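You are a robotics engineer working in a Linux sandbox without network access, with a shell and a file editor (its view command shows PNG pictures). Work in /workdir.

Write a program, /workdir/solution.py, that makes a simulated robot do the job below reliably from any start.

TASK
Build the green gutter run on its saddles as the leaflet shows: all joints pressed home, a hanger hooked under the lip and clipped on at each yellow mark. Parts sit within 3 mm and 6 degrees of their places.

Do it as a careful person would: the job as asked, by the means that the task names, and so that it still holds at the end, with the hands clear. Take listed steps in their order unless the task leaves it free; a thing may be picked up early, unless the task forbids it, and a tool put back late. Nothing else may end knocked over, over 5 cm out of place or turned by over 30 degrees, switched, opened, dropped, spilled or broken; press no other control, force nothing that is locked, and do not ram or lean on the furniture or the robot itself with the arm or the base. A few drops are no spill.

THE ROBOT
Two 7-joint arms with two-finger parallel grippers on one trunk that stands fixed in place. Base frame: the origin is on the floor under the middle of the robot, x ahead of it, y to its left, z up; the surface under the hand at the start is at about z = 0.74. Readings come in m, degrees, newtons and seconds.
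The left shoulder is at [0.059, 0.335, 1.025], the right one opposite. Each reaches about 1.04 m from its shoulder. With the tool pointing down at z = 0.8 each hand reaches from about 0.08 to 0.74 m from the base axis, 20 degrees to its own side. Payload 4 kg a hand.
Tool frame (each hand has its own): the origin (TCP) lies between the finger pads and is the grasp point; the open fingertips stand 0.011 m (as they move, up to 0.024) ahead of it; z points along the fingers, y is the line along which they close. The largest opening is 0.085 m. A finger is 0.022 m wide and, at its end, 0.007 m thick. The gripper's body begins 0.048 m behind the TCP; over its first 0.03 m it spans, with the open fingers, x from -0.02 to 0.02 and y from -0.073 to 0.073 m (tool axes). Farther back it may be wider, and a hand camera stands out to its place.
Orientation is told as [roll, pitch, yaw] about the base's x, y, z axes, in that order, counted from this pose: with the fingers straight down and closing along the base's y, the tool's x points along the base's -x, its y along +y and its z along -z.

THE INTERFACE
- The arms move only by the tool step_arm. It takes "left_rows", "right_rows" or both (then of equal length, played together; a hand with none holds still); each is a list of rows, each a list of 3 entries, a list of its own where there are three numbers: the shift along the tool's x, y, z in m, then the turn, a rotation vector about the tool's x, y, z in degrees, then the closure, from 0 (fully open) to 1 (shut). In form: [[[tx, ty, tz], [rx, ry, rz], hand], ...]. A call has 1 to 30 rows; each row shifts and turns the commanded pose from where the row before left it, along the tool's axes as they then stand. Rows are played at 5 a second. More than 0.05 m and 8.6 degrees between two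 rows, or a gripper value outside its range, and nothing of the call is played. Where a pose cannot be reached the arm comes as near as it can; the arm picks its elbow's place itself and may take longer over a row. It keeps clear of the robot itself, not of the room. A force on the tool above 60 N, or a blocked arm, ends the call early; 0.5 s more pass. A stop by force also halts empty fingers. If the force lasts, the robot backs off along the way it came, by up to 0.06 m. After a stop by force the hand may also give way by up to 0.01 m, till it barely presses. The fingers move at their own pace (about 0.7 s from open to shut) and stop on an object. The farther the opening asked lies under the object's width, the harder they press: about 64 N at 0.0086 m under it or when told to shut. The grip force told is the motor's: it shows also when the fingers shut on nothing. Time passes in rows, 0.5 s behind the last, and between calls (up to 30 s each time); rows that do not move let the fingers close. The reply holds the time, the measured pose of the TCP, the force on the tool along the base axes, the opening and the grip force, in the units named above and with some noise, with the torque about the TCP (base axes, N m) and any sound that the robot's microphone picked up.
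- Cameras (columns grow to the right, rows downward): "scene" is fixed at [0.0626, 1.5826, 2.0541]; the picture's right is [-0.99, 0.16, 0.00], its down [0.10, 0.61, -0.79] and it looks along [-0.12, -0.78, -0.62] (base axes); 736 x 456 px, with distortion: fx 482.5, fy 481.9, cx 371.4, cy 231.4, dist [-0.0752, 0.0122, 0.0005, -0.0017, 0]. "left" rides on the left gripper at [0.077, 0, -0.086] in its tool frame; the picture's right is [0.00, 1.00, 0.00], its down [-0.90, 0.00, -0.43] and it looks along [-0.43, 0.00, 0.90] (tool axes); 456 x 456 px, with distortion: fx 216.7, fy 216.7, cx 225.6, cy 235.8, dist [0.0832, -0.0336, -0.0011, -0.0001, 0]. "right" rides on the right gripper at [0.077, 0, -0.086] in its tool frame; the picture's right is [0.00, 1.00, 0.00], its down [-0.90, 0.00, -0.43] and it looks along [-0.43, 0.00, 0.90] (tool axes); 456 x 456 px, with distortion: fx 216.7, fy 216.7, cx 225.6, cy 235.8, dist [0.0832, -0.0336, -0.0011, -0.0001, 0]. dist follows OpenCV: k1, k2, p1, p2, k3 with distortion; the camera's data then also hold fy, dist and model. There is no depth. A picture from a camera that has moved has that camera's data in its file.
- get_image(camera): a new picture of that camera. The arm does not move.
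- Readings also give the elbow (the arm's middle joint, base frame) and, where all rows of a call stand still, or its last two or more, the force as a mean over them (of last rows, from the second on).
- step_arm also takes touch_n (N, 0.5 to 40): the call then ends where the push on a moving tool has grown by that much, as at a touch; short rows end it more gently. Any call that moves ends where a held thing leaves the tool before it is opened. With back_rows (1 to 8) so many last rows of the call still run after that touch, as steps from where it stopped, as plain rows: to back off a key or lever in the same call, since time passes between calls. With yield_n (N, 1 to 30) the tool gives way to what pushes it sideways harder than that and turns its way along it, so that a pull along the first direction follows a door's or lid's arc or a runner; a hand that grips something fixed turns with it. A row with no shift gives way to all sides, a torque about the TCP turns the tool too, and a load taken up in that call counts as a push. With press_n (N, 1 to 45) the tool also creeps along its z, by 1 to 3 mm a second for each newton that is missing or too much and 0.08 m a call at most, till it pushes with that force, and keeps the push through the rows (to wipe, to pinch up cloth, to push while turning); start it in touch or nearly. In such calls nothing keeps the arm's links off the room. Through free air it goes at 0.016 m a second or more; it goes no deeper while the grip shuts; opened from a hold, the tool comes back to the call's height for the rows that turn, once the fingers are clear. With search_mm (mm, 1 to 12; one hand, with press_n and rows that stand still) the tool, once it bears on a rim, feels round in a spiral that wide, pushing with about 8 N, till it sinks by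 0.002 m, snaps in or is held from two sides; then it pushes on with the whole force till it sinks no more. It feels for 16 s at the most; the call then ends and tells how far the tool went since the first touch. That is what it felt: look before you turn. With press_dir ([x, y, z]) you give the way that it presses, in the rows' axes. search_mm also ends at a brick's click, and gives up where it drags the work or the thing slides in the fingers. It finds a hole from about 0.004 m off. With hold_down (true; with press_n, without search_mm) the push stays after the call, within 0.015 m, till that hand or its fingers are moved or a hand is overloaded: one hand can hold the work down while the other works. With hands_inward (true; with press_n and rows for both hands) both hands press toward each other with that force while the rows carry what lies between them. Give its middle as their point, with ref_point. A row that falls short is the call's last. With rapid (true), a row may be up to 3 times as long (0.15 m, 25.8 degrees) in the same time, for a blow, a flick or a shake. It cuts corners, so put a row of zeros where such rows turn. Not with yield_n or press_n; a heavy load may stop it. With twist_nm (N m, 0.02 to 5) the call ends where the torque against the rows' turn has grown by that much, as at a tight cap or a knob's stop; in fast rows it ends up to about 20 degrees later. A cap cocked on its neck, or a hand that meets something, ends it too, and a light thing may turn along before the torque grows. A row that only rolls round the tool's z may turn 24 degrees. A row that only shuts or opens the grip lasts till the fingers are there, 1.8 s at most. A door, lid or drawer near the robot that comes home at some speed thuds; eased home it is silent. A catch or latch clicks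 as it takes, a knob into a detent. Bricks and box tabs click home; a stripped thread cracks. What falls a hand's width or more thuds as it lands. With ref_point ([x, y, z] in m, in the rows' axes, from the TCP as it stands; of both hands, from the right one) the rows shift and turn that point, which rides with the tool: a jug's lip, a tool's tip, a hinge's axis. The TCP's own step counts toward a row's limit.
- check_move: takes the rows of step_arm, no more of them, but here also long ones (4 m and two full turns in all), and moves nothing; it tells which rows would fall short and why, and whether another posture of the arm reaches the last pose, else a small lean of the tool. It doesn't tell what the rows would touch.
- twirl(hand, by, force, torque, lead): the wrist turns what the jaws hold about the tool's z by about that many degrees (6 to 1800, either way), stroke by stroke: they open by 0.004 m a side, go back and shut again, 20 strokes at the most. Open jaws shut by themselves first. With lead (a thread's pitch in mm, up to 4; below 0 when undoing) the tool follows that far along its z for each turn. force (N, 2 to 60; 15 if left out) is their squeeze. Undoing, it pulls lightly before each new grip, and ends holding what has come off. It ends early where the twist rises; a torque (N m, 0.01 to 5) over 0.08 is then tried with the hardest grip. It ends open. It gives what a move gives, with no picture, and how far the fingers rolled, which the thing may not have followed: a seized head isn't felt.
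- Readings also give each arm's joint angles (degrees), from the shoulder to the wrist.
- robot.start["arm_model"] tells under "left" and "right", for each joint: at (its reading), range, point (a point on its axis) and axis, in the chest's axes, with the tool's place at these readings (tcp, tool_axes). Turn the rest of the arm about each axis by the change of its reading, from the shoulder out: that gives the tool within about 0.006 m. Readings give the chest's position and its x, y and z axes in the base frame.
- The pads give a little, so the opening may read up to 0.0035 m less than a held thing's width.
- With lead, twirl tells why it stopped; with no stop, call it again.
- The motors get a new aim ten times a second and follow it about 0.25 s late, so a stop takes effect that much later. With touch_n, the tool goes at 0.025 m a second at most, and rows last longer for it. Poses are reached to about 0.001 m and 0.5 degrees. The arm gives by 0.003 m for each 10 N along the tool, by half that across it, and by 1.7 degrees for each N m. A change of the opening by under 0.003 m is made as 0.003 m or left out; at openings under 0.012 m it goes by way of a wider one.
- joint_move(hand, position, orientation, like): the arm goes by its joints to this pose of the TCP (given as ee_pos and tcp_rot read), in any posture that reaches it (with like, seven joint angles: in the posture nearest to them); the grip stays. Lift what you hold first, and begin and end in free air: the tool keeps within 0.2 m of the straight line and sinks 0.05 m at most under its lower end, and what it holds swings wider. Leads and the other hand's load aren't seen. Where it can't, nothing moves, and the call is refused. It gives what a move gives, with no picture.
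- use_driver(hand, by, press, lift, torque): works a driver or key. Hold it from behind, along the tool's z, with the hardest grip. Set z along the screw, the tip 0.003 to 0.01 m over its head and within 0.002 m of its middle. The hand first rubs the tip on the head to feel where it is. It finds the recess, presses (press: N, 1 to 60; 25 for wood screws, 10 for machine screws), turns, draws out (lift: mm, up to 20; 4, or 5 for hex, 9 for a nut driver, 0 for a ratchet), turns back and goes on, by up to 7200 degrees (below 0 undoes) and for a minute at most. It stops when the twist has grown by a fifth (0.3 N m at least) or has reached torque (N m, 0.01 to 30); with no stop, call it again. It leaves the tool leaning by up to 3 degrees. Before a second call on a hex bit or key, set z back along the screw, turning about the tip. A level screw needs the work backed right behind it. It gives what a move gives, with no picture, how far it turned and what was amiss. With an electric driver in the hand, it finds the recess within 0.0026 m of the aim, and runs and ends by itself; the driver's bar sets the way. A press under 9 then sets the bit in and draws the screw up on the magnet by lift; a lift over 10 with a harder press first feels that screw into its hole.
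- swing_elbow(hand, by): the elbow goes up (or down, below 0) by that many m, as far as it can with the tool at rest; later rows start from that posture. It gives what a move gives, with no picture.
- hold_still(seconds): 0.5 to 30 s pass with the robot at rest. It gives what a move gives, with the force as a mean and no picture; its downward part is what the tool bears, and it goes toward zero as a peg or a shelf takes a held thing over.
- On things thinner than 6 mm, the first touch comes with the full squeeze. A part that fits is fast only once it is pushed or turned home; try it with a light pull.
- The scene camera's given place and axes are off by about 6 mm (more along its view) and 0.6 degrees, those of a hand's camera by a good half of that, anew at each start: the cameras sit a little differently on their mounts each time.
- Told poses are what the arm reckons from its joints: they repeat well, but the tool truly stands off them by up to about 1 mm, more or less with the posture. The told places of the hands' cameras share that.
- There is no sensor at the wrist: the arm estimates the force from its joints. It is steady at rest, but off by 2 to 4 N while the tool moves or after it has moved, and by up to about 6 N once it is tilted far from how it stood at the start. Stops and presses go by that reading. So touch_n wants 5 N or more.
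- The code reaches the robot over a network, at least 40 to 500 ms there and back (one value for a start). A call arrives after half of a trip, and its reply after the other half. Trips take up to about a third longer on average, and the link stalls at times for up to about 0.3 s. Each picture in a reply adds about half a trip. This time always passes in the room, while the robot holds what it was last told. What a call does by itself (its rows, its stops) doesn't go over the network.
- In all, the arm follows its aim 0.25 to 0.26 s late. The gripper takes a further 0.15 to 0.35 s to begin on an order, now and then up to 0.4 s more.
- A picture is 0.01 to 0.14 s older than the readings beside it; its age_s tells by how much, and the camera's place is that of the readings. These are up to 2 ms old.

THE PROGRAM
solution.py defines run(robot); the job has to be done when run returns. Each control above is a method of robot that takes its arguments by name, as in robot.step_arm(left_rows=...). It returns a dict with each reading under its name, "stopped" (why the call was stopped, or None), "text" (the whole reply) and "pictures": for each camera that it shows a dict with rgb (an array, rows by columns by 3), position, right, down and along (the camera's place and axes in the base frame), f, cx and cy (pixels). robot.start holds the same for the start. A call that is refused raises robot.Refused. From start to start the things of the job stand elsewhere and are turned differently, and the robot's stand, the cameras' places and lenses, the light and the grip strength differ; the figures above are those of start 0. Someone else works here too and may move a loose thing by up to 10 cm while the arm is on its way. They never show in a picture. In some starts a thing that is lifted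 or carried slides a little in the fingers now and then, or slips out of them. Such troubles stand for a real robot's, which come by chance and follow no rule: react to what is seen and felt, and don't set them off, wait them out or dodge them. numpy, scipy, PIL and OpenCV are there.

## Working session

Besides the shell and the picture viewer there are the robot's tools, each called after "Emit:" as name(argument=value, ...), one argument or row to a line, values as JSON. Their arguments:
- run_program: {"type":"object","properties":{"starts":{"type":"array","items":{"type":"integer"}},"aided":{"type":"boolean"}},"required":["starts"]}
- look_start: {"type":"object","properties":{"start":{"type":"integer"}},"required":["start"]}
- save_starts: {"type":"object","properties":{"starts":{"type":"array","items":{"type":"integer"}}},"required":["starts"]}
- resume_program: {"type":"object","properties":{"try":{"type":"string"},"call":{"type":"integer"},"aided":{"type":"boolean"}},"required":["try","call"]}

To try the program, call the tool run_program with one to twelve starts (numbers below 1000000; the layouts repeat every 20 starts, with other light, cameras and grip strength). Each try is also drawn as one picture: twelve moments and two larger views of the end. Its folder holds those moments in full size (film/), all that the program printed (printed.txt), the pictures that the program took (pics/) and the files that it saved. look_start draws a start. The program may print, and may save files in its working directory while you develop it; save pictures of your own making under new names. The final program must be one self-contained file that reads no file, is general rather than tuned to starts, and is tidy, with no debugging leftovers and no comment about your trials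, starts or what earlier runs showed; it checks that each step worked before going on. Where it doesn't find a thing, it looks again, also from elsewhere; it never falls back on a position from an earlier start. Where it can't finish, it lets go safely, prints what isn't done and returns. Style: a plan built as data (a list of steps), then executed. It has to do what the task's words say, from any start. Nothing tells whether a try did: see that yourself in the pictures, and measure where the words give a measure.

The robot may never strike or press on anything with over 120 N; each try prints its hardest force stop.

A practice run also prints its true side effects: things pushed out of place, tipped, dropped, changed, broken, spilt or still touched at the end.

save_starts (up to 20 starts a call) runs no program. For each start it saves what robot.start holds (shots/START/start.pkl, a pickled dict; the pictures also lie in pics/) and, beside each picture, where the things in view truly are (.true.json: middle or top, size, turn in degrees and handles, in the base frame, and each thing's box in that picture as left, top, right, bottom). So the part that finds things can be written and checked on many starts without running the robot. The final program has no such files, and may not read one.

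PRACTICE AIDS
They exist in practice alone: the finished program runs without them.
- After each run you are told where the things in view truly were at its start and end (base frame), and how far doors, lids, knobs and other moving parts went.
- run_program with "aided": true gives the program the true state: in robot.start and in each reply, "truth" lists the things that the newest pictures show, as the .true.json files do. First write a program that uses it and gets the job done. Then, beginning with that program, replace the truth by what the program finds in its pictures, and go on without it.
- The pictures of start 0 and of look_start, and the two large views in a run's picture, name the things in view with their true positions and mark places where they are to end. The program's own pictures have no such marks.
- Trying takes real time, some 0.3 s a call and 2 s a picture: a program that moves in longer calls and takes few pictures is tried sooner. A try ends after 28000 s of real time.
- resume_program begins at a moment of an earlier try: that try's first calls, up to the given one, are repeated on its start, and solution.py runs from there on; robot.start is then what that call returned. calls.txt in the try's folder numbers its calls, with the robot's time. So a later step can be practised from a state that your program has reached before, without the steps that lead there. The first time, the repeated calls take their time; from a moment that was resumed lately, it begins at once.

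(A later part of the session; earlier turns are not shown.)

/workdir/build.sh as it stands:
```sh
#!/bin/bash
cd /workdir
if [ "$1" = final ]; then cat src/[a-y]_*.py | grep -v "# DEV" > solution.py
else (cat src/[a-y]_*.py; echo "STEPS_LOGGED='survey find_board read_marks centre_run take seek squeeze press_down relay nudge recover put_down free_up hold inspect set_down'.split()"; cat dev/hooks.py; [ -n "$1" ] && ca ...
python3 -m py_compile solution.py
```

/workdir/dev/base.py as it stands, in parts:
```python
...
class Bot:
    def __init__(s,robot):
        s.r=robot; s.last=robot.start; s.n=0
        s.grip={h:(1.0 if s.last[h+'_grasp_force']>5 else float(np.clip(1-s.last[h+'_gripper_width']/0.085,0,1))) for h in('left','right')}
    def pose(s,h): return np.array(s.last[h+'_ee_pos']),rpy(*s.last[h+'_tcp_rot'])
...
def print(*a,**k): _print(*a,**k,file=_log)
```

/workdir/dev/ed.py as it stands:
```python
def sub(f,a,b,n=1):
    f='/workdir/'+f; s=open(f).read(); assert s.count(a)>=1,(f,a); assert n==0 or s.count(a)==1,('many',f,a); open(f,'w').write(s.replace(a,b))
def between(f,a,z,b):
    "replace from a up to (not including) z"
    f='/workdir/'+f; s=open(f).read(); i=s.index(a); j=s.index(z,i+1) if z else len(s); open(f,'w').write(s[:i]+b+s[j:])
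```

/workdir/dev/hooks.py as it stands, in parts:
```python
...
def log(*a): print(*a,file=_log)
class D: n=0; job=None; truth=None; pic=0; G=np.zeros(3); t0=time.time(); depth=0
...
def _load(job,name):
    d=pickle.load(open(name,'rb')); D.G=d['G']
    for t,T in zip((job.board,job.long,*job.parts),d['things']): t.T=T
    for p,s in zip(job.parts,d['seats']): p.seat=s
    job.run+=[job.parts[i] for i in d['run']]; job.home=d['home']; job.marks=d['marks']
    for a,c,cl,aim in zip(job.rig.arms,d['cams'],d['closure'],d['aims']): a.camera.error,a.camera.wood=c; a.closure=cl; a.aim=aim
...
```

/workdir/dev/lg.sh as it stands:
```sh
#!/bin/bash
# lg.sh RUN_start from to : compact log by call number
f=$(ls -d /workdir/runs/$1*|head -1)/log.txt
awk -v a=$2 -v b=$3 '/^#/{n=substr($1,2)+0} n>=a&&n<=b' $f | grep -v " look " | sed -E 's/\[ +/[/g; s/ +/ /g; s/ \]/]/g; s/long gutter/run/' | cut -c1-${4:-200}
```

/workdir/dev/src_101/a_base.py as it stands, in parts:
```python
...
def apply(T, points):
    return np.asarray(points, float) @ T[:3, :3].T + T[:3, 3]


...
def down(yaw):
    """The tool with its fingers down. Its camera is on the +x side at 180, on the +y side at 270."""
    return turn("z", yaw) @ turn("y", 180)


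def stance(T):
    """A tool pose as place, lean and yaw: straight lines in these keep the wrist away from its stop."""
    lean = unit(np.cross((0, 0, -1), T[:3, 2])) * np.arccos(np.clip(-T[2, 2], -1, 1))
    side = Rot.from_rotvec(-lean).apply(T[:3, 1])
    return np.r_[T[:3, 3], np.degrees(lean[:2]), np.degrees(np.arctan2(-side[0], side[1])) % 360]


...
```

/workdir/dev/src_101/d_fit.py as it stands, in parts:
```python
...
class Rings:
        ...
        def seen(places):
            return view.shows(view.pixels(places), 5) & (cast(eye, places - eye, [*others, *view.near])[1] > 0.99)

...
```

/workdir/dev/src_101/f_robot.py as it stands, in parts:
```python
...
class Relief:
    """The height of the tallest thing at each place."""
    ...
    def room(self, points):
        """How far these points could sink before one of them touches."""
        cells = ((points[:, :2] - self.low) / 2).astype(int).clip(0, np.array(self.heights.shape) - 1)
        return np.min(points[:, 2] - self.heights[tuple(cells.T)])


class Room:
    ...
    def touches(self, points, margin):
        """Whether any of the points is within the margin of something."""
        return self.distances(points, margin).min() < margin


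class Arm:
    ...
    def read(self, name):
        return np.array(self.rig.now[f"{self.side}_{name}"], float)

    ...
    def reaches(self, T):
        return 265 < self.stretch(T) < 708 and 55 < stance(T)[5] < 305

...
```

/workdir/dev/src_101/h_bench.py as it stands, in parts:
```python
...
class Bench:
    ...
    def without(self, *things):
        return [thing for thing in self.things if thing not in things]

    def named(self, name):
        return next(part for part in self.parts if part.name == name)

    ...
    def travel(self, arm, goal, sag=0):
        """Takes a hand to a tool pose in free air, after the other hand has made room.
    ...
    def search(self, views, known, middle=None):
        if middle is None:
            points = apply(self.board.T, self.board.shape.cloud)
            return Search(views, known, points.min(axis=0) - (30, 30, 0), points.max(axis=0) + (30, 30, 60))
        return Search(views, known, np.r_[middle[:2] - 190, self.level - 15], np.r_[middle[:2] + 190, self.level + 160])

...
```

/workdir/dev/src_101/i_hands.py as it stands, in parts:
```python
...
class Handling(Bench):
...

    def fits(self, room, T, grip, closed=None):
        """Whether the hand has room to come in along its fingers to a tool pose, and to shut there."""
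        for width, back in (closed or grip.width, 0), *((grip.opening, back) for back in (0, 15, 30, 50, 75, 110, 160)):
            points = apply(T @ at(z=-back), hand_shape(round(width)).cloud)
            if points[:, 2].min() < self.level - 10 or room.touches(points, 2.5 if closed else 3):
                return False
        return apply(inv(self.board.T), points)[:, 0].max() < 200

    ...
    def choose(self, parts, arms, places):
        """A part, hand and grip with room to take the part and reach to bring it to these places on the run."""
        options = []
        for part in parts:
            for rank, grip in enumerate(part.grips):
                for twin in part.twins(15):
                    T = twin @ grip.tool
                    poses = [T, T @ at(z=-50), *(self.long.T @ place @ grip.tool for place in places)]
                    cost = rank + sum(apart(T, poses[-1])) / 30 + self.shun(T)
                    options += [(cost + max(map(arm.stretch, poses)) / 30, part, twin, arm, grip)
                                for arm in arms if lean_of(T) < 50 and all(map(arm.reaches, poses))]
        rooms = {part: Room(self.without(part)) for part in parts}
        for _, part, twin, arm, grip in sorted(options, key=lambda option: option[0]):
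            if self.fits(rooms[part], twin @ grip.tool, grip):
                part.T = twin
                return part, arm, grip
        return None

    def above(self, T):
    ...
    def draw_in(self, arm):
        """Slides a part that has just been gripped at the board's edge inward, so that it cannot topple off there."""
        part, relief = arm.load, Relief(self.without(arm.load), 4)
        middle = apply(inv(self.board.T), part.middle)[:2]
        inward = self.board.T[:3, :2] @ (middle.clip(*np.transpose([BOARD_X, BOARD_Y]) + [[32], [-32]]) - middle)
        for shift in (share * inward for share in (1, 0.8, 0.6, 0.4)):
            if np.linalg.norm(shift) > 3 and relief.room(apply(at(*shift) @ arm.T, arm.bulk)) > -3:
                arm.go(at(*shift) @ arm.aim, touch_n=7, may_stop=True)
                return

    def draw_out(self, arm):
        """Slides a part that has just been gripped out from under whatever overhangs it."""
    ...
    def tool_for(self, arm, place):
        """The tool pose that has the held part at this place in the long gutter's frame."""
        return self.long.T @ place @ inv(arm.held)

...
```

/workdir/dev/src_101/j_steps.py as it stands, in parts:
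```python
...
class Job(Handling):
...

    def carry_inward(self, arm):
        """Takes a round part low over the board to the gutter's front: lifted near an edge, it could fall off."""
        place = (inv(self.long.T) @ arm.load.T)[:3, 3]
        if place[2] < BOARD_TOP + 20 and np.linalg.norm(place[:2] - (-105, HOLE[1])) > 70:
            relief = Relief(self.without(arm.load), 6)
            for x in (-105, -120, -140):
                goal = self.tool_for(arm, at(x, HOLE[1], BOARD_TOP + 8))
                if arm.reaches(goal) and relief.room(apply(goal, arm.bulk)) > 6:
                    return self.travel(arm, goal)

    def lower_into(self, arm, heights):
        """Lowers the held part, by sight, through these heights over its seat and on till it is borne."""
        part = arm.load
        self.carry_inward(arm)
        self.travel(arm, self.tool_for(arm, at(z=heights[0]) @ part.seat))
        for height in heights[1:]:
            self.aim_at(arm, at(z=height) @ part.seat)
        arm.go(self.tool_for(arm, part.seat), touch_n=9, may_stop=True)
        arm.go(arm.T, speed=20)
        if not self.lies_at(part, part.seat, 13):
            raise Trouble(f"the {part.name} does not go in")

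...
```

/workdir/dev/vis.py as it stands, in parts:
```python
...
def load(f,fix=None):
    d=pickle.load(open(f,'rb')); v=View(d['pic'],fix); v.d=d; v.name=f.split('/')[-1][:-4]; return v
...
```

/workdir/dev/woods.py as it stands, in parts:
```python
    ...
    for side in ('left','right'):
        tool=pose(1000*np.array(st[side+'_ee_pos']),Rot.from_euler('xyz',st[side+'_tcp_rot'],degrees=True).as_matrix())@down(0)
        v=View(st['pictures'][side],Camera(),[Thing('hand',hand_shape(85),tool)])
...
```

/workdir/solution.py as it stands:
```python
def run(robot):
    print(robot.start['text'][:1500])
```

```bash
cd /workdir && python3 - <<'E'
exec(open('dev/ed.py').read())
sub('src/i_hands.py','''    def fits(self, room, T, grip, closed=None):''','''    def fits(self, room, T, grip, closed=None, margin=3):''')
sub('src/i_hands.py','''room.touches(points, 2.5 if closed else 3)''','''room.touches(points, 2.5 if closed else margin)''')
sub('src/i_hands.py','''        for _, part, twin, arm, grip in sorted(options, key=lambda option: option[0]):
            if self.fits(rooms[part], twin @ grip.tool, grip):
                part.T = twin
                return part, arm, grip
        return None
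''','''        for margin in (20, 12, 3) if parts[0].shape.is_cage else (3,):  # with room to spare, it can be carried low
            for _, part, twin, arm, grip in sorted(options, key=lambda option: option[0]):
                if self.fits(rooms[part], twin @ grip.tool, grip, margin=margin):
                    part.T = twin
                    return part, arm, grip
        return None
''')
between('src/j_steps.py','    def carry_inward(self, arm):','    def lower_into(','''    def carry_inward(self, arm):
        """Takes a round part low over the board to the gutter's front: lifted near an edge, it could fall off."""
        x, y, z = (inv(self.long.T) @ arm.load.T)[:3, 3]
        if z > BOARD_TOP + 20 or np.hypot(x + 105, y - HOLE[1]) < 70:
            return
        relief = Relief(self.without(arm.load), 6)
        clear_of_run = [at(*self.long.T[:3, :3] @ (-160 - x, 0, 8)) @ arm.aim] if x > -140 else []
        at_front = [self.tool_for(arm, at(front, HOLE[1], BOARD_TOP + 8)) for front in (-105, -120, -140)]
        for choices in clear_of_run, at_front:
            for goal in [T for T in choices if arm.reaches(T) and relief.room(apply(T, arm.bulk)) > 6][:1]:
                self.travel(arm, goal)

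''')
E
cat dev/ed.py; cat dev/mkres.sh; grep -n "carry_inward" -A14 src/j_steps.py | head -40; grep -h "=== set the strainer" runs/100_start*/log.txt
```

```text
def sub(f,a,b,n=1):
    f='/workdir/'+f; s=open(f).read(); assert s.count(a)>=1,(f,a); assert n==0 or s.count(a)==1,('many',f,a); open(f,'w').write(s.replace(a,b))
def between(f,a,z,b):
    "replace from a up to (not including) z"
    f='/workdir/'+f; s=open(f).read(); i=s.index(a); j=s.index(z,i+1) if z else len(s); open(f,'w').write(s[:i]+b+s[j:])
#!/bin/bash
# mkres.sh RUN_startS STATE [nsteps] [extra.py] : build a solution that resumes at that state
cat > /tmp/res.py <<E
def run(robot):
    pics=robot.start.setdefault('pictures',{})
    for k in ('left','right'):
        if k not in pics: pics[k]=pickle.load(open('/workdir/shots/0/start.pkl','rb'))['pictures'][k]
    job=Job(robot); _load(job,'/workdir/runs/$1/s$(printf %03d $2).pkl'); D.n=$2
    steps=plan()
    steps[0].finished=True
    if len(job.marks)==3: steps[3].finished=True
    todo=[s for s in steps if not s.done(job)][:${3:-20}]
    if 'prepare' in globals(): todo=prepare(job,todo) or todo
    execute(job,todo)
E
[ -n "$4" ] && cat $4 >> /tmp/res.py
cd /workdir; ./build.sh /tmp/res.py
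228:    def carry_inward(self, arm):
229-        """Takes a round part low over the board to the gutter's front: lifted near an edge, it could fall off."""
230-        x, y, z = (inv(self.long.T) @ arm.load.T)[:3, 3]
231-        if z > BOARD_TOP + 20 or np.hypot(x + 105, y - HOLE[1]) < 70:
232-            return
233-        relief = Relief(self.without(arm.load), 6)
234-        clear_of_run = [at(*self.long.T[:3, :3] @ (-160 - x, 0, 8)) @ arm.aim] if x > -140 else []
235-        at_front = [self.tool_for(arm, at(front, HOLE[1], BOARD_TOP + 8)) for front in (-105, -120, -140)]
236-        for choices in clear_of_run, at_front:
237-            for goal in [T for T in choices if arm.reaches(T) and relief.room(apply(T, arm.bulk)) > 6][:1]:
238-                self.travel(arm, goal)
239-
240-    def lower_into(self, arm, heights):
241-        """Lowers the held part, by sight, through these heights over its seat and on till it is borne."""
242-        part = arm.load
243:        self.carry_inward(arm)
244-        self.travel(arm, self.tool_for(arm, at(z=heights[0]) @ part.seat))
245-        for height in heights[1:]:
246-            self.aim_at(arm, at(z=height) @ part.seat)
247-        arm.go(self.tool_for(arm, part.seat), touch_n=9, may_stop=True)
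248-        arm.go(arm.T, speed=20)
249-        if not self.lies_at(part, part.seat, 13):
250-            raise Trouble(f"the {part.name} does not go in")
251-
252-    def put_outlet(self, outlet):
253-        if not self.lies_at(outlet, outlet.seat, 8):
254-            arm = self.take([outlet], self.rig.arms, [outlet.seat])
255-            self.lower_into(arm, (125, 90, 36))
256-            self.let_go(arm, 66)
257-            outlet.T = self.long.T @ outlet.seat
=== set the strainer into the outlet (state 269)
=== set the strainer into the outlet (state 288)
=== set the strainer into the outlet (state 281)
=== set the strainer into the outlet (state 258)
=== set the strainer into the outlet (state 326)
=== set the strainer into the outlet (state 257)
```

```bash
cd /workdir && ./build.sh && cat > dev/lowcarry.py <<'E'
import os,sys,glob,re,pickle
os.chdir('/tmp'); exec(open('/workdir/solution.py').read())
class R:
    Refused=Exception
    start=pickle.load(open('/workdir/shots/0/start.pkl','rb'))
def setT(arm,T):
    n=arm.rig.now; n[arm.side+'_ee_pos']=T[:3,3]/1000
    n[arm.side+'_tcp_rot']=Rot.from_matrix((T@inv(down(0)))[:3,:3]).as_euler('xyz',degrees=True); arm.aim=T
path=[]
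def go(self,ways,**k):
    for arm,way in ways.items():
        for T in way:
            setT(arm,T)
            if arm.load: arm.load.T=T@arm.held; path.append((inv(D.job.long.T)@arm.load.T)[:3,3]-(0,0,BOARD_TOP))
Rig.go=go
Arm.twisted=False
what=sys.argv[1]; seen=set()
for f in sorted(glob.glob('/workdir/runs/*/log.txt'))[::-1]:
    m=re.search(r'=== %s.*\(state (\d+)\)'%what,open(f).read())
    if not m: continue
    s=f[:-7]+'s%03d.pkl'%int(m[1])
    if not os.path.exists(s): continue
    job=Job(R); job.rig.now=dict(R.start); _load(job,s); part=job.named('strainer' if 'strainer' in what else 'outlet')
    if part.T is None: continue
    p=(inv(job.long.T)@part.T)[:3,3]; key=tuple((p[:2]/12).round())
    if key in seen: continue
    seen.add(key)
    t=time.time(); c=job.choose([part],job.rig.arms,[part.seat]); t=time.time()-t
    if c is None: print(f[14:-8],p,'none'); continue
    _,arm,grip=c; setT(arm,part.T@grip.tool); setT(arm.other,at(430,-500*arm.sign,1100)@down(180))
    job.rig.now[arm.side+'_gripper_width']=0.055
    arm.load,arm.grip,arm.held=part,grip,inv(grip.tool); path.clear(); st=stance(arm.T)
    job.draw_in(arm); job.draw_out(arm); job.carry_inward(arm)
    P=np.array(path) if path else np.zeros((1,3))
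    print(f[14:-8],p.round()[:2],arm.side[0],'grip',part.grips.index(grip),'yaw %.0f'%st[5],'top %.0f'%P[:,2].max(),'t %.1f'%t,[tuple(int(v) for v in q) for q in P][:6] if P[:,2].max()>16 else P[0].round())
E
python3 dev/lowcarry.py "set the strainer" 2>&1 | cut -c1-200
```

```text
100_start434 [-238.  228.] l grip 0 yaw 247 top 8 t 0.2 [-220.  228.    0.]
100_start433 [ -4. 338.] l grip 0 yaw 117 top 23 t 0.2 [(-4, 316, 0), (-4, 316, 22), (-159, 316, 22), (-160, 316, 7), (-104, 20, 7)]
100_start432 [ 43. 338.] l grip 2 yaw 131 top 8 t 0.2 [ 43. 323.   0.]
100_start424 [  6. 336.] l grip 0 yaw 109 top 8 t 0.2 [  6. 316.   0.]
100_start423 [-25. 346.] l grip 0 yaw 137 top 20 t 0.1 [(-24, 327, 0), (-24, 327, 20), (-160, 327, 20), (-159, 327, 8), (-105, 20, 8)]
100_start415 [-249.  209.] l grip 0 yaw 122 top 8 t 0.1 [-219.  209.    0.]
098_start416 [-248.   45.] l grip 0 yaw 173 top 8 t 0.1 [-219.   45.    0.]
098_start415 [-248.  212.] l grip 0 yaw 126 top 8 t 0.1 [-218.  212.    0.]
098_start412 [ 42. 343.] l grip 0 yaw 121 top 8 t 0.1 [ 41. 323.   0.]
098_start410 [-21. 322.] l grip 0 yaw 100 top 8 t 0.2 [-21. 317.   0.]
098_start409 [  2. 319.] l grip 0 yaw 97 top 8 t 0.3 [  2. 315.  -0.]
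098_start406 [-239.   90.] l grip 0 yaw 184 top 8 t 0.1 [-220.   90.    0.]
097_start400 [-179.  284.] l grip 0 yaw 140 top 8 t 0.1 [-179.  284.    8.]
088_start325 [-143.  302.] l grip 0 yaw 173 top 8 t 0.1 [-143.  302.    8.]
088_start322 [-191.  286.] l grip 0 yaw 187 top 8 t 0.1 [-191.  286.    8.]
087_start321 [-161.  189.] l grip 0 yaw 179 top 8 t 0.1 [-161.  189.    8.]
087_start319 [-193.  271.] l grip 0 yaw 177 top 8 t 0.2 [-193.  271.    8.]
087_start318 [-163.  187.] l grip 0 yaw 185 top 8 t 0.1 [-163.  187.    8.]
087_start317 [ -8. 324.] l grip 0 yaw 104 top 8 t 0.2 [ -8. 315.   0.]
083_start332 [ 41. 340.] l grip 2 yaw 130 top 8 t 0.1 [ 41. 325.   0.]
083_start311 [-239.  205.] l grip 2 yaw 270 top 8 t 0.1 [-220.  205.   -0.]
078_start309 [  0. 317.] l grip 0 yaw 91 top 8 t 0.3 [  0. 314.  -0.]
078_start308 [-216.  172.] l grip 0 yaw 183 top 8 t 0.1 [-216.  172.    8.]
078_start307 [-178.  295.] l grip 0 yaw 176 top 8 t 0.1 [-178.  295.    8.]
078_start305 [-141.  310.] l grip 0 yaw 183 top 8 t 0.1 [-141.  310.    8.]
076_start301 [-98. 203.] l grip 0 yaw 185 top 8 t 0.1 [-98. 203.   8.]
062_start19 [-193.  270.] l grip 0 yaw 187 top 8 t 0.1 [-193.  270.    8.]
062_start11 [-239.  212.] l grip 2 yaw 271 top 8 t 0.1 [-221.  212.    0.]
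```

```bash
cd /workdir && sed -i 's/for margin in (20, 12, 3) if parts\[0\].shape.is_cage else (3,):  # with room to spare, it can be carried low/for margin in range(24 if parts[0].shape.is_cage else 3, 0, -3):  # with room to spare, a cage is carried low/' src/i_hands.py && grep -n "for margin" src/i_hands.py | awk '{print length($0)}' && ./build.sh && python3 dev/lowcarry.py "set the strainer" 2>&1 | cut -c1-200;  python3 dev/lowcarry.py "press the outlet" 2>&1 | cut -c1-200
```

```text
120
100_start434 [-238.  228.] l grip 0 yaw 247 top 8 t 0.2 [-220.  228.    0.]
100_start433 [ -4. 338.] l grip 0 yaw 117 top 23 t 0.2 [(-4, 316, 0), (-4, 316, 22), (-159, 316, 22), (-160, 316, 7), (-104, 20, 7)]
100_start432 [ 43. 338.] l grip 0 yaw 116 top 21 t 0.1 [(42, 312, 0), (42, 312, 21), (-159, 312, 21), (-160, 312, 8), (-104, 20, 8)]
100_start424 [  6. 336.] l grip 0 yaw 109 top 8 t 0.2 [  6. 316.   0.]
100_start423 [-25. 346.] l grip 2 yaw 137 top 8 t 0.2 [-25. 328.   0.]
100_start415 [-249.  209.] l grip 0 yaw 122 top 8 t 0.1 [-219.  209.    0.]
098_start416 [-248.   45.] l grip 0 yaw 173 top 8 t 0.1 [-219.   45.    0.]
098_start415 [-248.  212.] l grip 0 yaw 126 top 8 t 0.1 [-218.  212.    0.]
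098_start412 [ 42. 343.] l grip 0 yaw 121 top 8 t 0.1 [ 41. 323.   0.]
098_start410 [-21. 322.] l grip 0 yaw 100 top 8 t 0.3 [-21. 317.   0.]
098_start409 [  2. 319.] l grip 3 yaw 97 top 8 t 0.7 [  2. 315.  -0.]
098_start406 [-239.   90.] l grip 0 yaw 184 top 8 t 0.1 [-220.   90.    0.]
097_start400 [-179.  284.] l grip 0 yaw 140 top 8 t 0.1 [-179.  284.    8.]
088_start325 [-143.  302.] l grip 0 yaw 173 top 8 t 0.1 [-143.  302.    8.]
088_start322 [-191.  286.] l grip 0 yaw 187 top 8 t 0.2 [-191.  286.    8.]
087_start321 [-161.  189.] l grip 0 yaw 179 top 8 t 0.2 [-161.  189.    8.]
087_start319 [-193.  271.] l grip 0 yaw 177 top 8 t 0.1 [-193.  271.    8.]
087_start318 [-163.  187.] l grip 0 yaw 185 top 8 t 0.2 [-163.  187.    8.]
087_start317 [ -8. 324.] l grip 0 yaw 104 top 8 t 0.2 [ -8. 315.   0.]
083_start332 [ 41. 340.] l grip 0 yaw 115 top 8 t 0.2 [ 41. 316.   0.]
083_start311 [-239.  205.] l grip 2 yaw 270 top 8 t 0.1 [-220.  205.   -0.]
078_start309 [  0. 317.] l grip 0 yaw 91 top 8 t 0.7 [  0. 314.  -0.]
078_start308 [-216.  172.] l grip 0 yaw 183 top 8 t 0.2 [-216.  172.    8.]
078_start307 [-178.  295.] l grip 0 yaw 176 top 8 t 0.1 [-178.  295.    8.]
078_start305 [-141.  310.] l grip 0 yaw 183 top 8 t 0.1 [-141.  310.    8.]
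076_start301 [-98. 203.] l grip 0 yaw 170 top 8 t 0.1 [-98. 203.   8.]
062_start19 [-193.  270.] l grip 0 yaw 187 top 8 t 0.1 [-193.  270.    8.]
062_start11 [-239.  212.] l grip 2 yaw 271 top 8 t 0.1 [-221.  212.    0.]
100_start434 [-121.  134.] l grip 0 yaw 183 top 8 t 0.1 [-121.  134.    8.]
100_start433 [-125.   52.] l grip 0 yaw 184 top 0 t 0.1 [0. 0. 0.]
100_start432 [-172.   59.] l grip 0 yaw 184 top 8 t 0.1 [-172.   59.    8.]
100_start424 [-139.   72.] l grip 0 yaw 175 top 0 t 0.1 [0. 0. 0.]
100_start423 [-115.   75.] l grip 0 yaw 184 top 0 t 0.1 [0. 0. 0.]
100_start415 [-200.  101.] l grip 0 yaw 177 top 8 t 0.1 [-200.  101.    8.]
098_start416 [-169.  150.] l grip 0 yaw 180 top 8 t 0.1 [-169.  150.    8.]
098_start415 [-199.  102.] l grip 0 yaw 174 top 8 t 0.1 [-199.  102.    8.]
098_start410 [-179.  125.] l grip 0 yaw 188 top 8 t 0.1 [-179.  125.    8.]
098_start409 [-108.   50.] l grip 0 yaw 187 top 0 t 0.1 [0. 0. 0.]
098_start406 [-105.   79.] l grip 0 yaw 178 top 0 t 0.1 [0. 0. 0.]
097_start400 [-217.   79.] l grip 0 yaw 200 top 8 t 0.1 [-217.   79.    8.]
088_start333 [-128.   51.] l grip 0 yaw 185 top 0 t 0.1 [0. 0. 0.]
088_start325 [-158.  151.] l grip 0 yaw 177 top 8 t 0.1 [-158.  151.    8.]
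088_start324 [-136.   69.] l grip 0 yaw 182 top 0 t 0.1 [0. 0. 0.]
088_start322 [-89. 102.] l grip 0 yaw 184 top 92 t 0.1 [(-89, 102, 7), (-97, 102, 7), (-97, 102, 91), (-160, 102, 91), (-160, 102, 15), (-105, 20, 15)]
087_start321 [-154.  112.] l grip 0 yaw 197 top 8 t 0.1 [-154.  112.    8.]
087_start320 [-220.   77.] l grip 0 yaw 203 top 8 t 0.1 [-220.   77.    8.]
087_start319 [-101.  107.] l grip 0 yaw 173 top 92 t 0.1 [(-101, 106, 91), (-160, 106, 91), (-160, 106, 7), (-105, 20, 8)]
087_start318 [-148.   95.] l grip 0 yaw 183 top 8 t 0.1 [-148.   95.    8.]
083_start316 [-169.  151.] l grip 0 yaw 179 top 8 t 0.1 [-169.  151.    8.]
083_start311 [-196.   96.] l grip 0 yaw 203 top 8 t 0.1 [-196.   96.    8.]
078_start312 [-176.   58.] l grip 0 yaw 184 top 8 t 0.1 [-176.   58.    8.]
078_start310 [-182.  129.] l grip 0 yaw 202 top 8 t 0.1 [-182.  129.    8.]
078_start308 [-209.   68.] l grip 0 yaw 182 top 8 t 0.1 [-209.   68.    8.]
078_start302 [-93. 101.] l grip 0 yaw 179 top 94 t 0.1 [(-93, 101, 7), (-98, 106, 7), (-98, 106, 93), (-160, 106, 93), (-159, 106, 15), (-105, 20, 15)]
077_start303 [-117.   82.] l grip 0 yaw 187 top 0 t 0.1 [0. 0. 0.]
077_start200 [-222.   78.] l grip 0 yaw 199 top 8 t 0.1 [-222.   78.    8.]
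076_start301 [-97. 125.] l grip 0 yaw 196 top 94 t 0.1 [(-97, 125, 93), (-105, 19, 93), (-105, 20, 8)]
062_start19 [-105.  105.] l grip 0 yaw 185 top 8 t 0.1 [-105.  105.    8.]
062_start13 [-127.   55.] l grip 0 yaw 174 top 0 t 0.1 [0. 0. 0.]
057_start8 [-209.   66.] l grip 0 yaw 182 top 8 t 0.1 [-209.   66.    8.]
```

```bash
cd /workdir && python3 - <<'E'
exec(open('dev/ed.py').read())
between('src/i_hands.py','        for margin in range(24','            for _, part, twin','''        for margin in (20, 12, 3) if parts[0].shape.is_cage else (3,):  # with room to spare, it can be carried low
''')
between('src/j_steps.py','    def carry_inward(self, arm):','    def lower_into(','''    def carry_inward(self, arm):
        """Takes a round part low over the board to the gutter's front: lifted near an edge, it could fall off."""
        x, y, z = (inv(self.long.T) @ arm.load.T)[:3, 3]
        if z > BOARD_TOP + 20 or np.hypot(x + 105, y - HOLE[1]) < 70:
            return
        relief, highest = Relief(self.without(arm.load), 6), arm.aim[2, 3] + 45
        clear_of_run = [at(*self.long.T[:3, :3] @ (-160 - x, 0, 8)) @ arm.aim] if x > -140 else []
        at_front = [self.tool_for(arm, at(front, HOLE[1], BOARD_TOP + 8)) for front in (-105, -120, -140)]
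        for goals in clear_of_run, at_front:
            for goal in filter(arm.reaches, goals):
                if relief.room(apply(goal, arm.bulk)) > 6 and all(T[2, 3] < highest for T in self.way(arm, goal)):
                    self.travel(arm, goal)
                    break

''')
E
./build.sh && python3 dev/lowcarry.py "set the strainer" 2>&1 | grep -v "top 8" | cut -c1-200;  python3 dev/lowcarry.py "press the outlet" 2>&1 | grep -v "top [08] "| cut -c1-200; dev/mkres.sh 100_start433 326 1
```

```text
100_start433 [ -4. 338.] l grip 0 yaw 117 top 23 t 0.2 [(-4, 316, 0), (-4, 316, 22), (-159, 316, 22), (-160, 316, 7), (-104, 20, 7)]
100_start423 [-25. 346.] l grip 0 yaw 137 top 20 t 0.2 [(-24, 327, 0), (-24, 327, 20), (-160, 327, 20), (-159, 327, 8), (-105, 20, 8)]
088_start322 [-89. 102.] l grip 0 yaw 184 top 7 t 0.1 [-89. 102.   7.]
078_start302 [-93. 101.] l grip 0 yaw 179 top 7 t 0.1 [-93. 101.   7.]
```

Emit:
resume_program(
  try="100_start433",
  call=326,
  aided=true,
)

```text
start 433: the program ran to its end; ended at 662 s after 29 calls; force stops 0; side effects: none; picture: runs/103_start433/film.png
truly, at the start (base frame, m): long green gutter middle [0.52, 0.1, 0.833], turned -90.0 degrees; hidden hanger middle [0.357, 0.09, 0.773], turned -90.0 degrees; hidden hanger middle [0.365, 0.031, 0.773], turned -104.0 degrees; hidden hanger middle [0.357, -0.06, 0.773], turned -90.0 degrees; wire leaf strainer middle [0.52, 0.439, 0.789], turned 147.0 degrees; green slip joiner middle [0.357, -0.156, 0.799], turned 0.0 degrees; short green gutter middle [0.357, -0.33, 0.797], turned 0.0 degrees; green left-hand end cap middle [0.522, 0.368, 0.8], turned -180.0 degrees; green right-hand end cap middle [0.522, -0.365, 0.8], turned 0.0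 degrees; drop outlet middle [0.393, 0.153, 0.768], turned -84.0 degrees; gutter kit board middle [0.45, 0.0, 0.768], turned -90.0 degrees
truly, at the end (base frame, m): long green gutter middle [0.522, 0.1, 0.833], turned -90.0 degrees; hidden hanger middle [0.526, 0.214, 0.87], turned -90.0 degrees; hidden hanger middle [0.525, 0.024, 0.871], turned -90.0 degrees; hidden hanger middle [0.524, -0.164, 0.87], turned -90.0 degrees; wire leaf strainer middle [0.544, 0.119, 0.81], turned -150.0 degrees; green slip joiner middle [0.522, -0.061, 0.831], turned 0.0 degrees; short green gutter middle [0.521, -0.157, 0.833], turned 0.0 degrees; green left-hand end cap middle [0.522, 0.367, 0.8], turned -180.0 degrees; green right-hand end cap middle [0.522, -0.365, 0.8], turned 0.0 degrees; drop outlet middle [0.544, 0.12, 0.777], turned -88.0 degrees; clip middle [0.589, 0.214, 0.871], turned to -3.6 degrees (shut -6.0, open 25.0); clip middle [0.588, 0.024, 0.872], turned to -3.9 degrees (shut -6.0, open 25.0); clip middle [0.588, -0.164, 0.87], turned to -1.4 degrees (shut -6.0, open 25.0); gutter kit board middle [0.45, 0.0, 0.768], turned -90.0 degrees; gutter leaflet middle [0.849, 0.138, 0.873], turned -105.0 degrees; orange crew t-shirt middle [0.783, -0.302, 0.784], its own corners (two of the hem, then the upper outer ends) [[0.877, -0.294, 0.743], [0.773, -0.321, 0.742], [0.864, -0.173, 0.752], [0.852, -0.362, 0.741]], the middle of its top edge [0.673, -0.27, 0.744], 12% lying open
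truly, parts that move: clip turns from -6 (shut) to 25 (open) degrees: -1.4 at the start, -1.4 to -1.4 on the way, -1.4 at the end; clip turns from -6 (shut) to 25 (open) degrees: -3.6 at the start, -3.6 to -3.6 on the way, -3.6 at the end; clip turns from -6 (shut) to 25 (open) degrees: -3.9 at the start, -3.9 to -3.9 on the way, -3.9 at the end; clip turns from -6 (shut) to 25 (open) degrees: -1.4 at the start, -1.4 to -1.4 on the way, -1.4 at the end
the gutter run is built
```

```bash
cd /workdir; dev/lg.sh 103_start433 326 345 150; cat dev/force.py
```

```text
#327 [610] L[-34.1 58.4 200.1][0.3 0.3 179.9] F[0 -2 -1] w84.8 d0.3 
#328 [614] L[-1.7 344.8 55.8][-9.1 -4.4 116.7] F[1 0 0] w84.8 d2.1 
 fit 0.71 n96 strainer [-0.6 338.7 1.8] [0. -0. -62.9] moved[-0.6 0.2 -0.] err[-0.6 -0.3 0.8] y147.0 t0
#330 [616] L[-1.5 345.1 55.9][-9.1 -4.4 116.7] F[0 0 0] w72.1 d0.4 
#331 [617] L[-3.6 345.3 53.8][-9. -4.5 117.2] F[2 0 -1] w72.1 d0.5 
#332 [620] L[-0.7 339. 12.2][-9. -4.5 117.2] F[2 -1 -1] w72.1 d0.3 
#333 [621] L[-0.5 339.1 12.6][-8.6 -4.5 117.2] F[1 -1 2] w55.2 d0.7 
#335 [624] L[-0.2 333.4 12.6][-8.5 -4.6 117.2] F[1 -2 -2] w54.8 d16.8 stopped in row 1 (left hand): the force on the tool changed by as much as was as
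#336 [627] L[-156.6 334.8 19.9][-8.9 -4.7 117.2] F[1 0 -2] w54.8 d0.9 
#337 [631] L[-102.9 20.4 19.1][0. -10. 179.7] F[1 -1 -1] w54.8 d1.6 
#338 [634] L[24.3 20. 147.6][0. -9.7 179.5] F[1 -2 -1] w54.8 d0.9 
 follow 0.62 [-0.4 -0. -0.] strainer [24.6 20. 137.1] [0.1 0. -0.5] err[1.6 0. 0.1] y-151.0 t1
 fit 0.39 n275 run [3.2 -0.7 44.8] [-0. -0. -0.4] moved[0.4 -0.8 0.] err[1.2 -0.7 -0.2] y-90.0 t0
#340 [638] L[23.3 19.5 102.7][0. -9.6 179.5] F[0 -1 -1] w54.8 d0.7 
#341 [640] L[24.4 19.6 102.7][0.1 -9.6 180.] F[1 -1 -1] w54.8 d0.6 
 follow 0.64 [-0.1 -0. 0.] strainer [24.6 19.6 92.4] [0.1 0.1 0.] err[0.6 0.6 0.4] y-150.0 t1
 fit 0.31 n225 run [3.3 -0.4 44.8] [-0. -0. -0.4] moved[0.2 0.2 0.] err[1.3 -0.4 -0.2] y-90.0 t0
#343 [644] L[24.5 18.7 102.7][-0.5 -9.6 179.6] F[1 -1 -1] w54.8 d0.8 
#344 [645] L[24.5 19.6 102.8][0. -9.7 179.5] F[2 -1 -2] w54.8 d0.4 
 follow 0.64 [0.3 -0. 0.] strainer [24.7 19.6 92.1] [0.1 -0. -0.5] err[0.7 0.6 0.1] y-151.0 t1
 fit 0.31 n228 run [3.5 -0.2 44.8] [-0. -0. -0.4] moved[0.1 0.2 0.] err[1.5 -0.2 -0.2] y-90.0 t0

# ---- forced drops: FORCE = {start_key: [(part name, share of the way, tilt about x, tilt about y)]}
class F: todo=None
_travel=Bench.travel
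def travel(self,arm,goal,sag=0):
    if F.todo is None: F.todo=list(pick_force(self))
    hit=next((f for f in F.todo if arm.load and f[0]==arm.load.name and f[1]!='under'),None)
    if hit and not sag:
        F.todo.remove(hit); name,share,tx,ty=hit
        way=self.way(arm,goal); a,b=stance(way[0]),stance(way[-2] if len(way)>1 else way[-1])
        s=a+(b-a)*share; s[3:5]+=(tx,ty); s[2]+=0.6*np.hypot(tx,ty)
        arm.go(way[0],from_stance(s),speed=150); log('FORCED DROP',hit)
        part=arm.load; arm.load=None; arm.jaws(OPEN); arm.load=part; arm.aim,arm.trail=arm.T,[]
        raise arm.lose()
    return _travel(self,arm,goal,sag)
Bench.travel=travel
_slide=Job.slide_on
def slide_on(self,arm,place):
    hit=next((f for f in F.todo or [] if f[0]==arm.load.name and f[1]=='under'),None)
    if hit:
        arm.go(at(z=-9)@arm.aim,at(z=-9)@self.tool_for(arm,place),speed=30)
        F.todo.remove(hit); log('FORCED DROP',hit); part=arm.load; arm.load=None; arm.jaws(18); arm.load=part
        raise arm.lose()
    _slide(self,arm,place)
Job.slide_on=slide_on
```

```bash
cd /workdir && sed -i 's/arm.go(at(\*shift) @ arm.aim, touch_n=7, may_stop=True)/arm.go(at(*shift) @ arm.aim, touch_n=11, may_stop=True)/' src/i_hands.py && ./build.sh && cp -r src dev/src_104
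```

```text
(no output)
```

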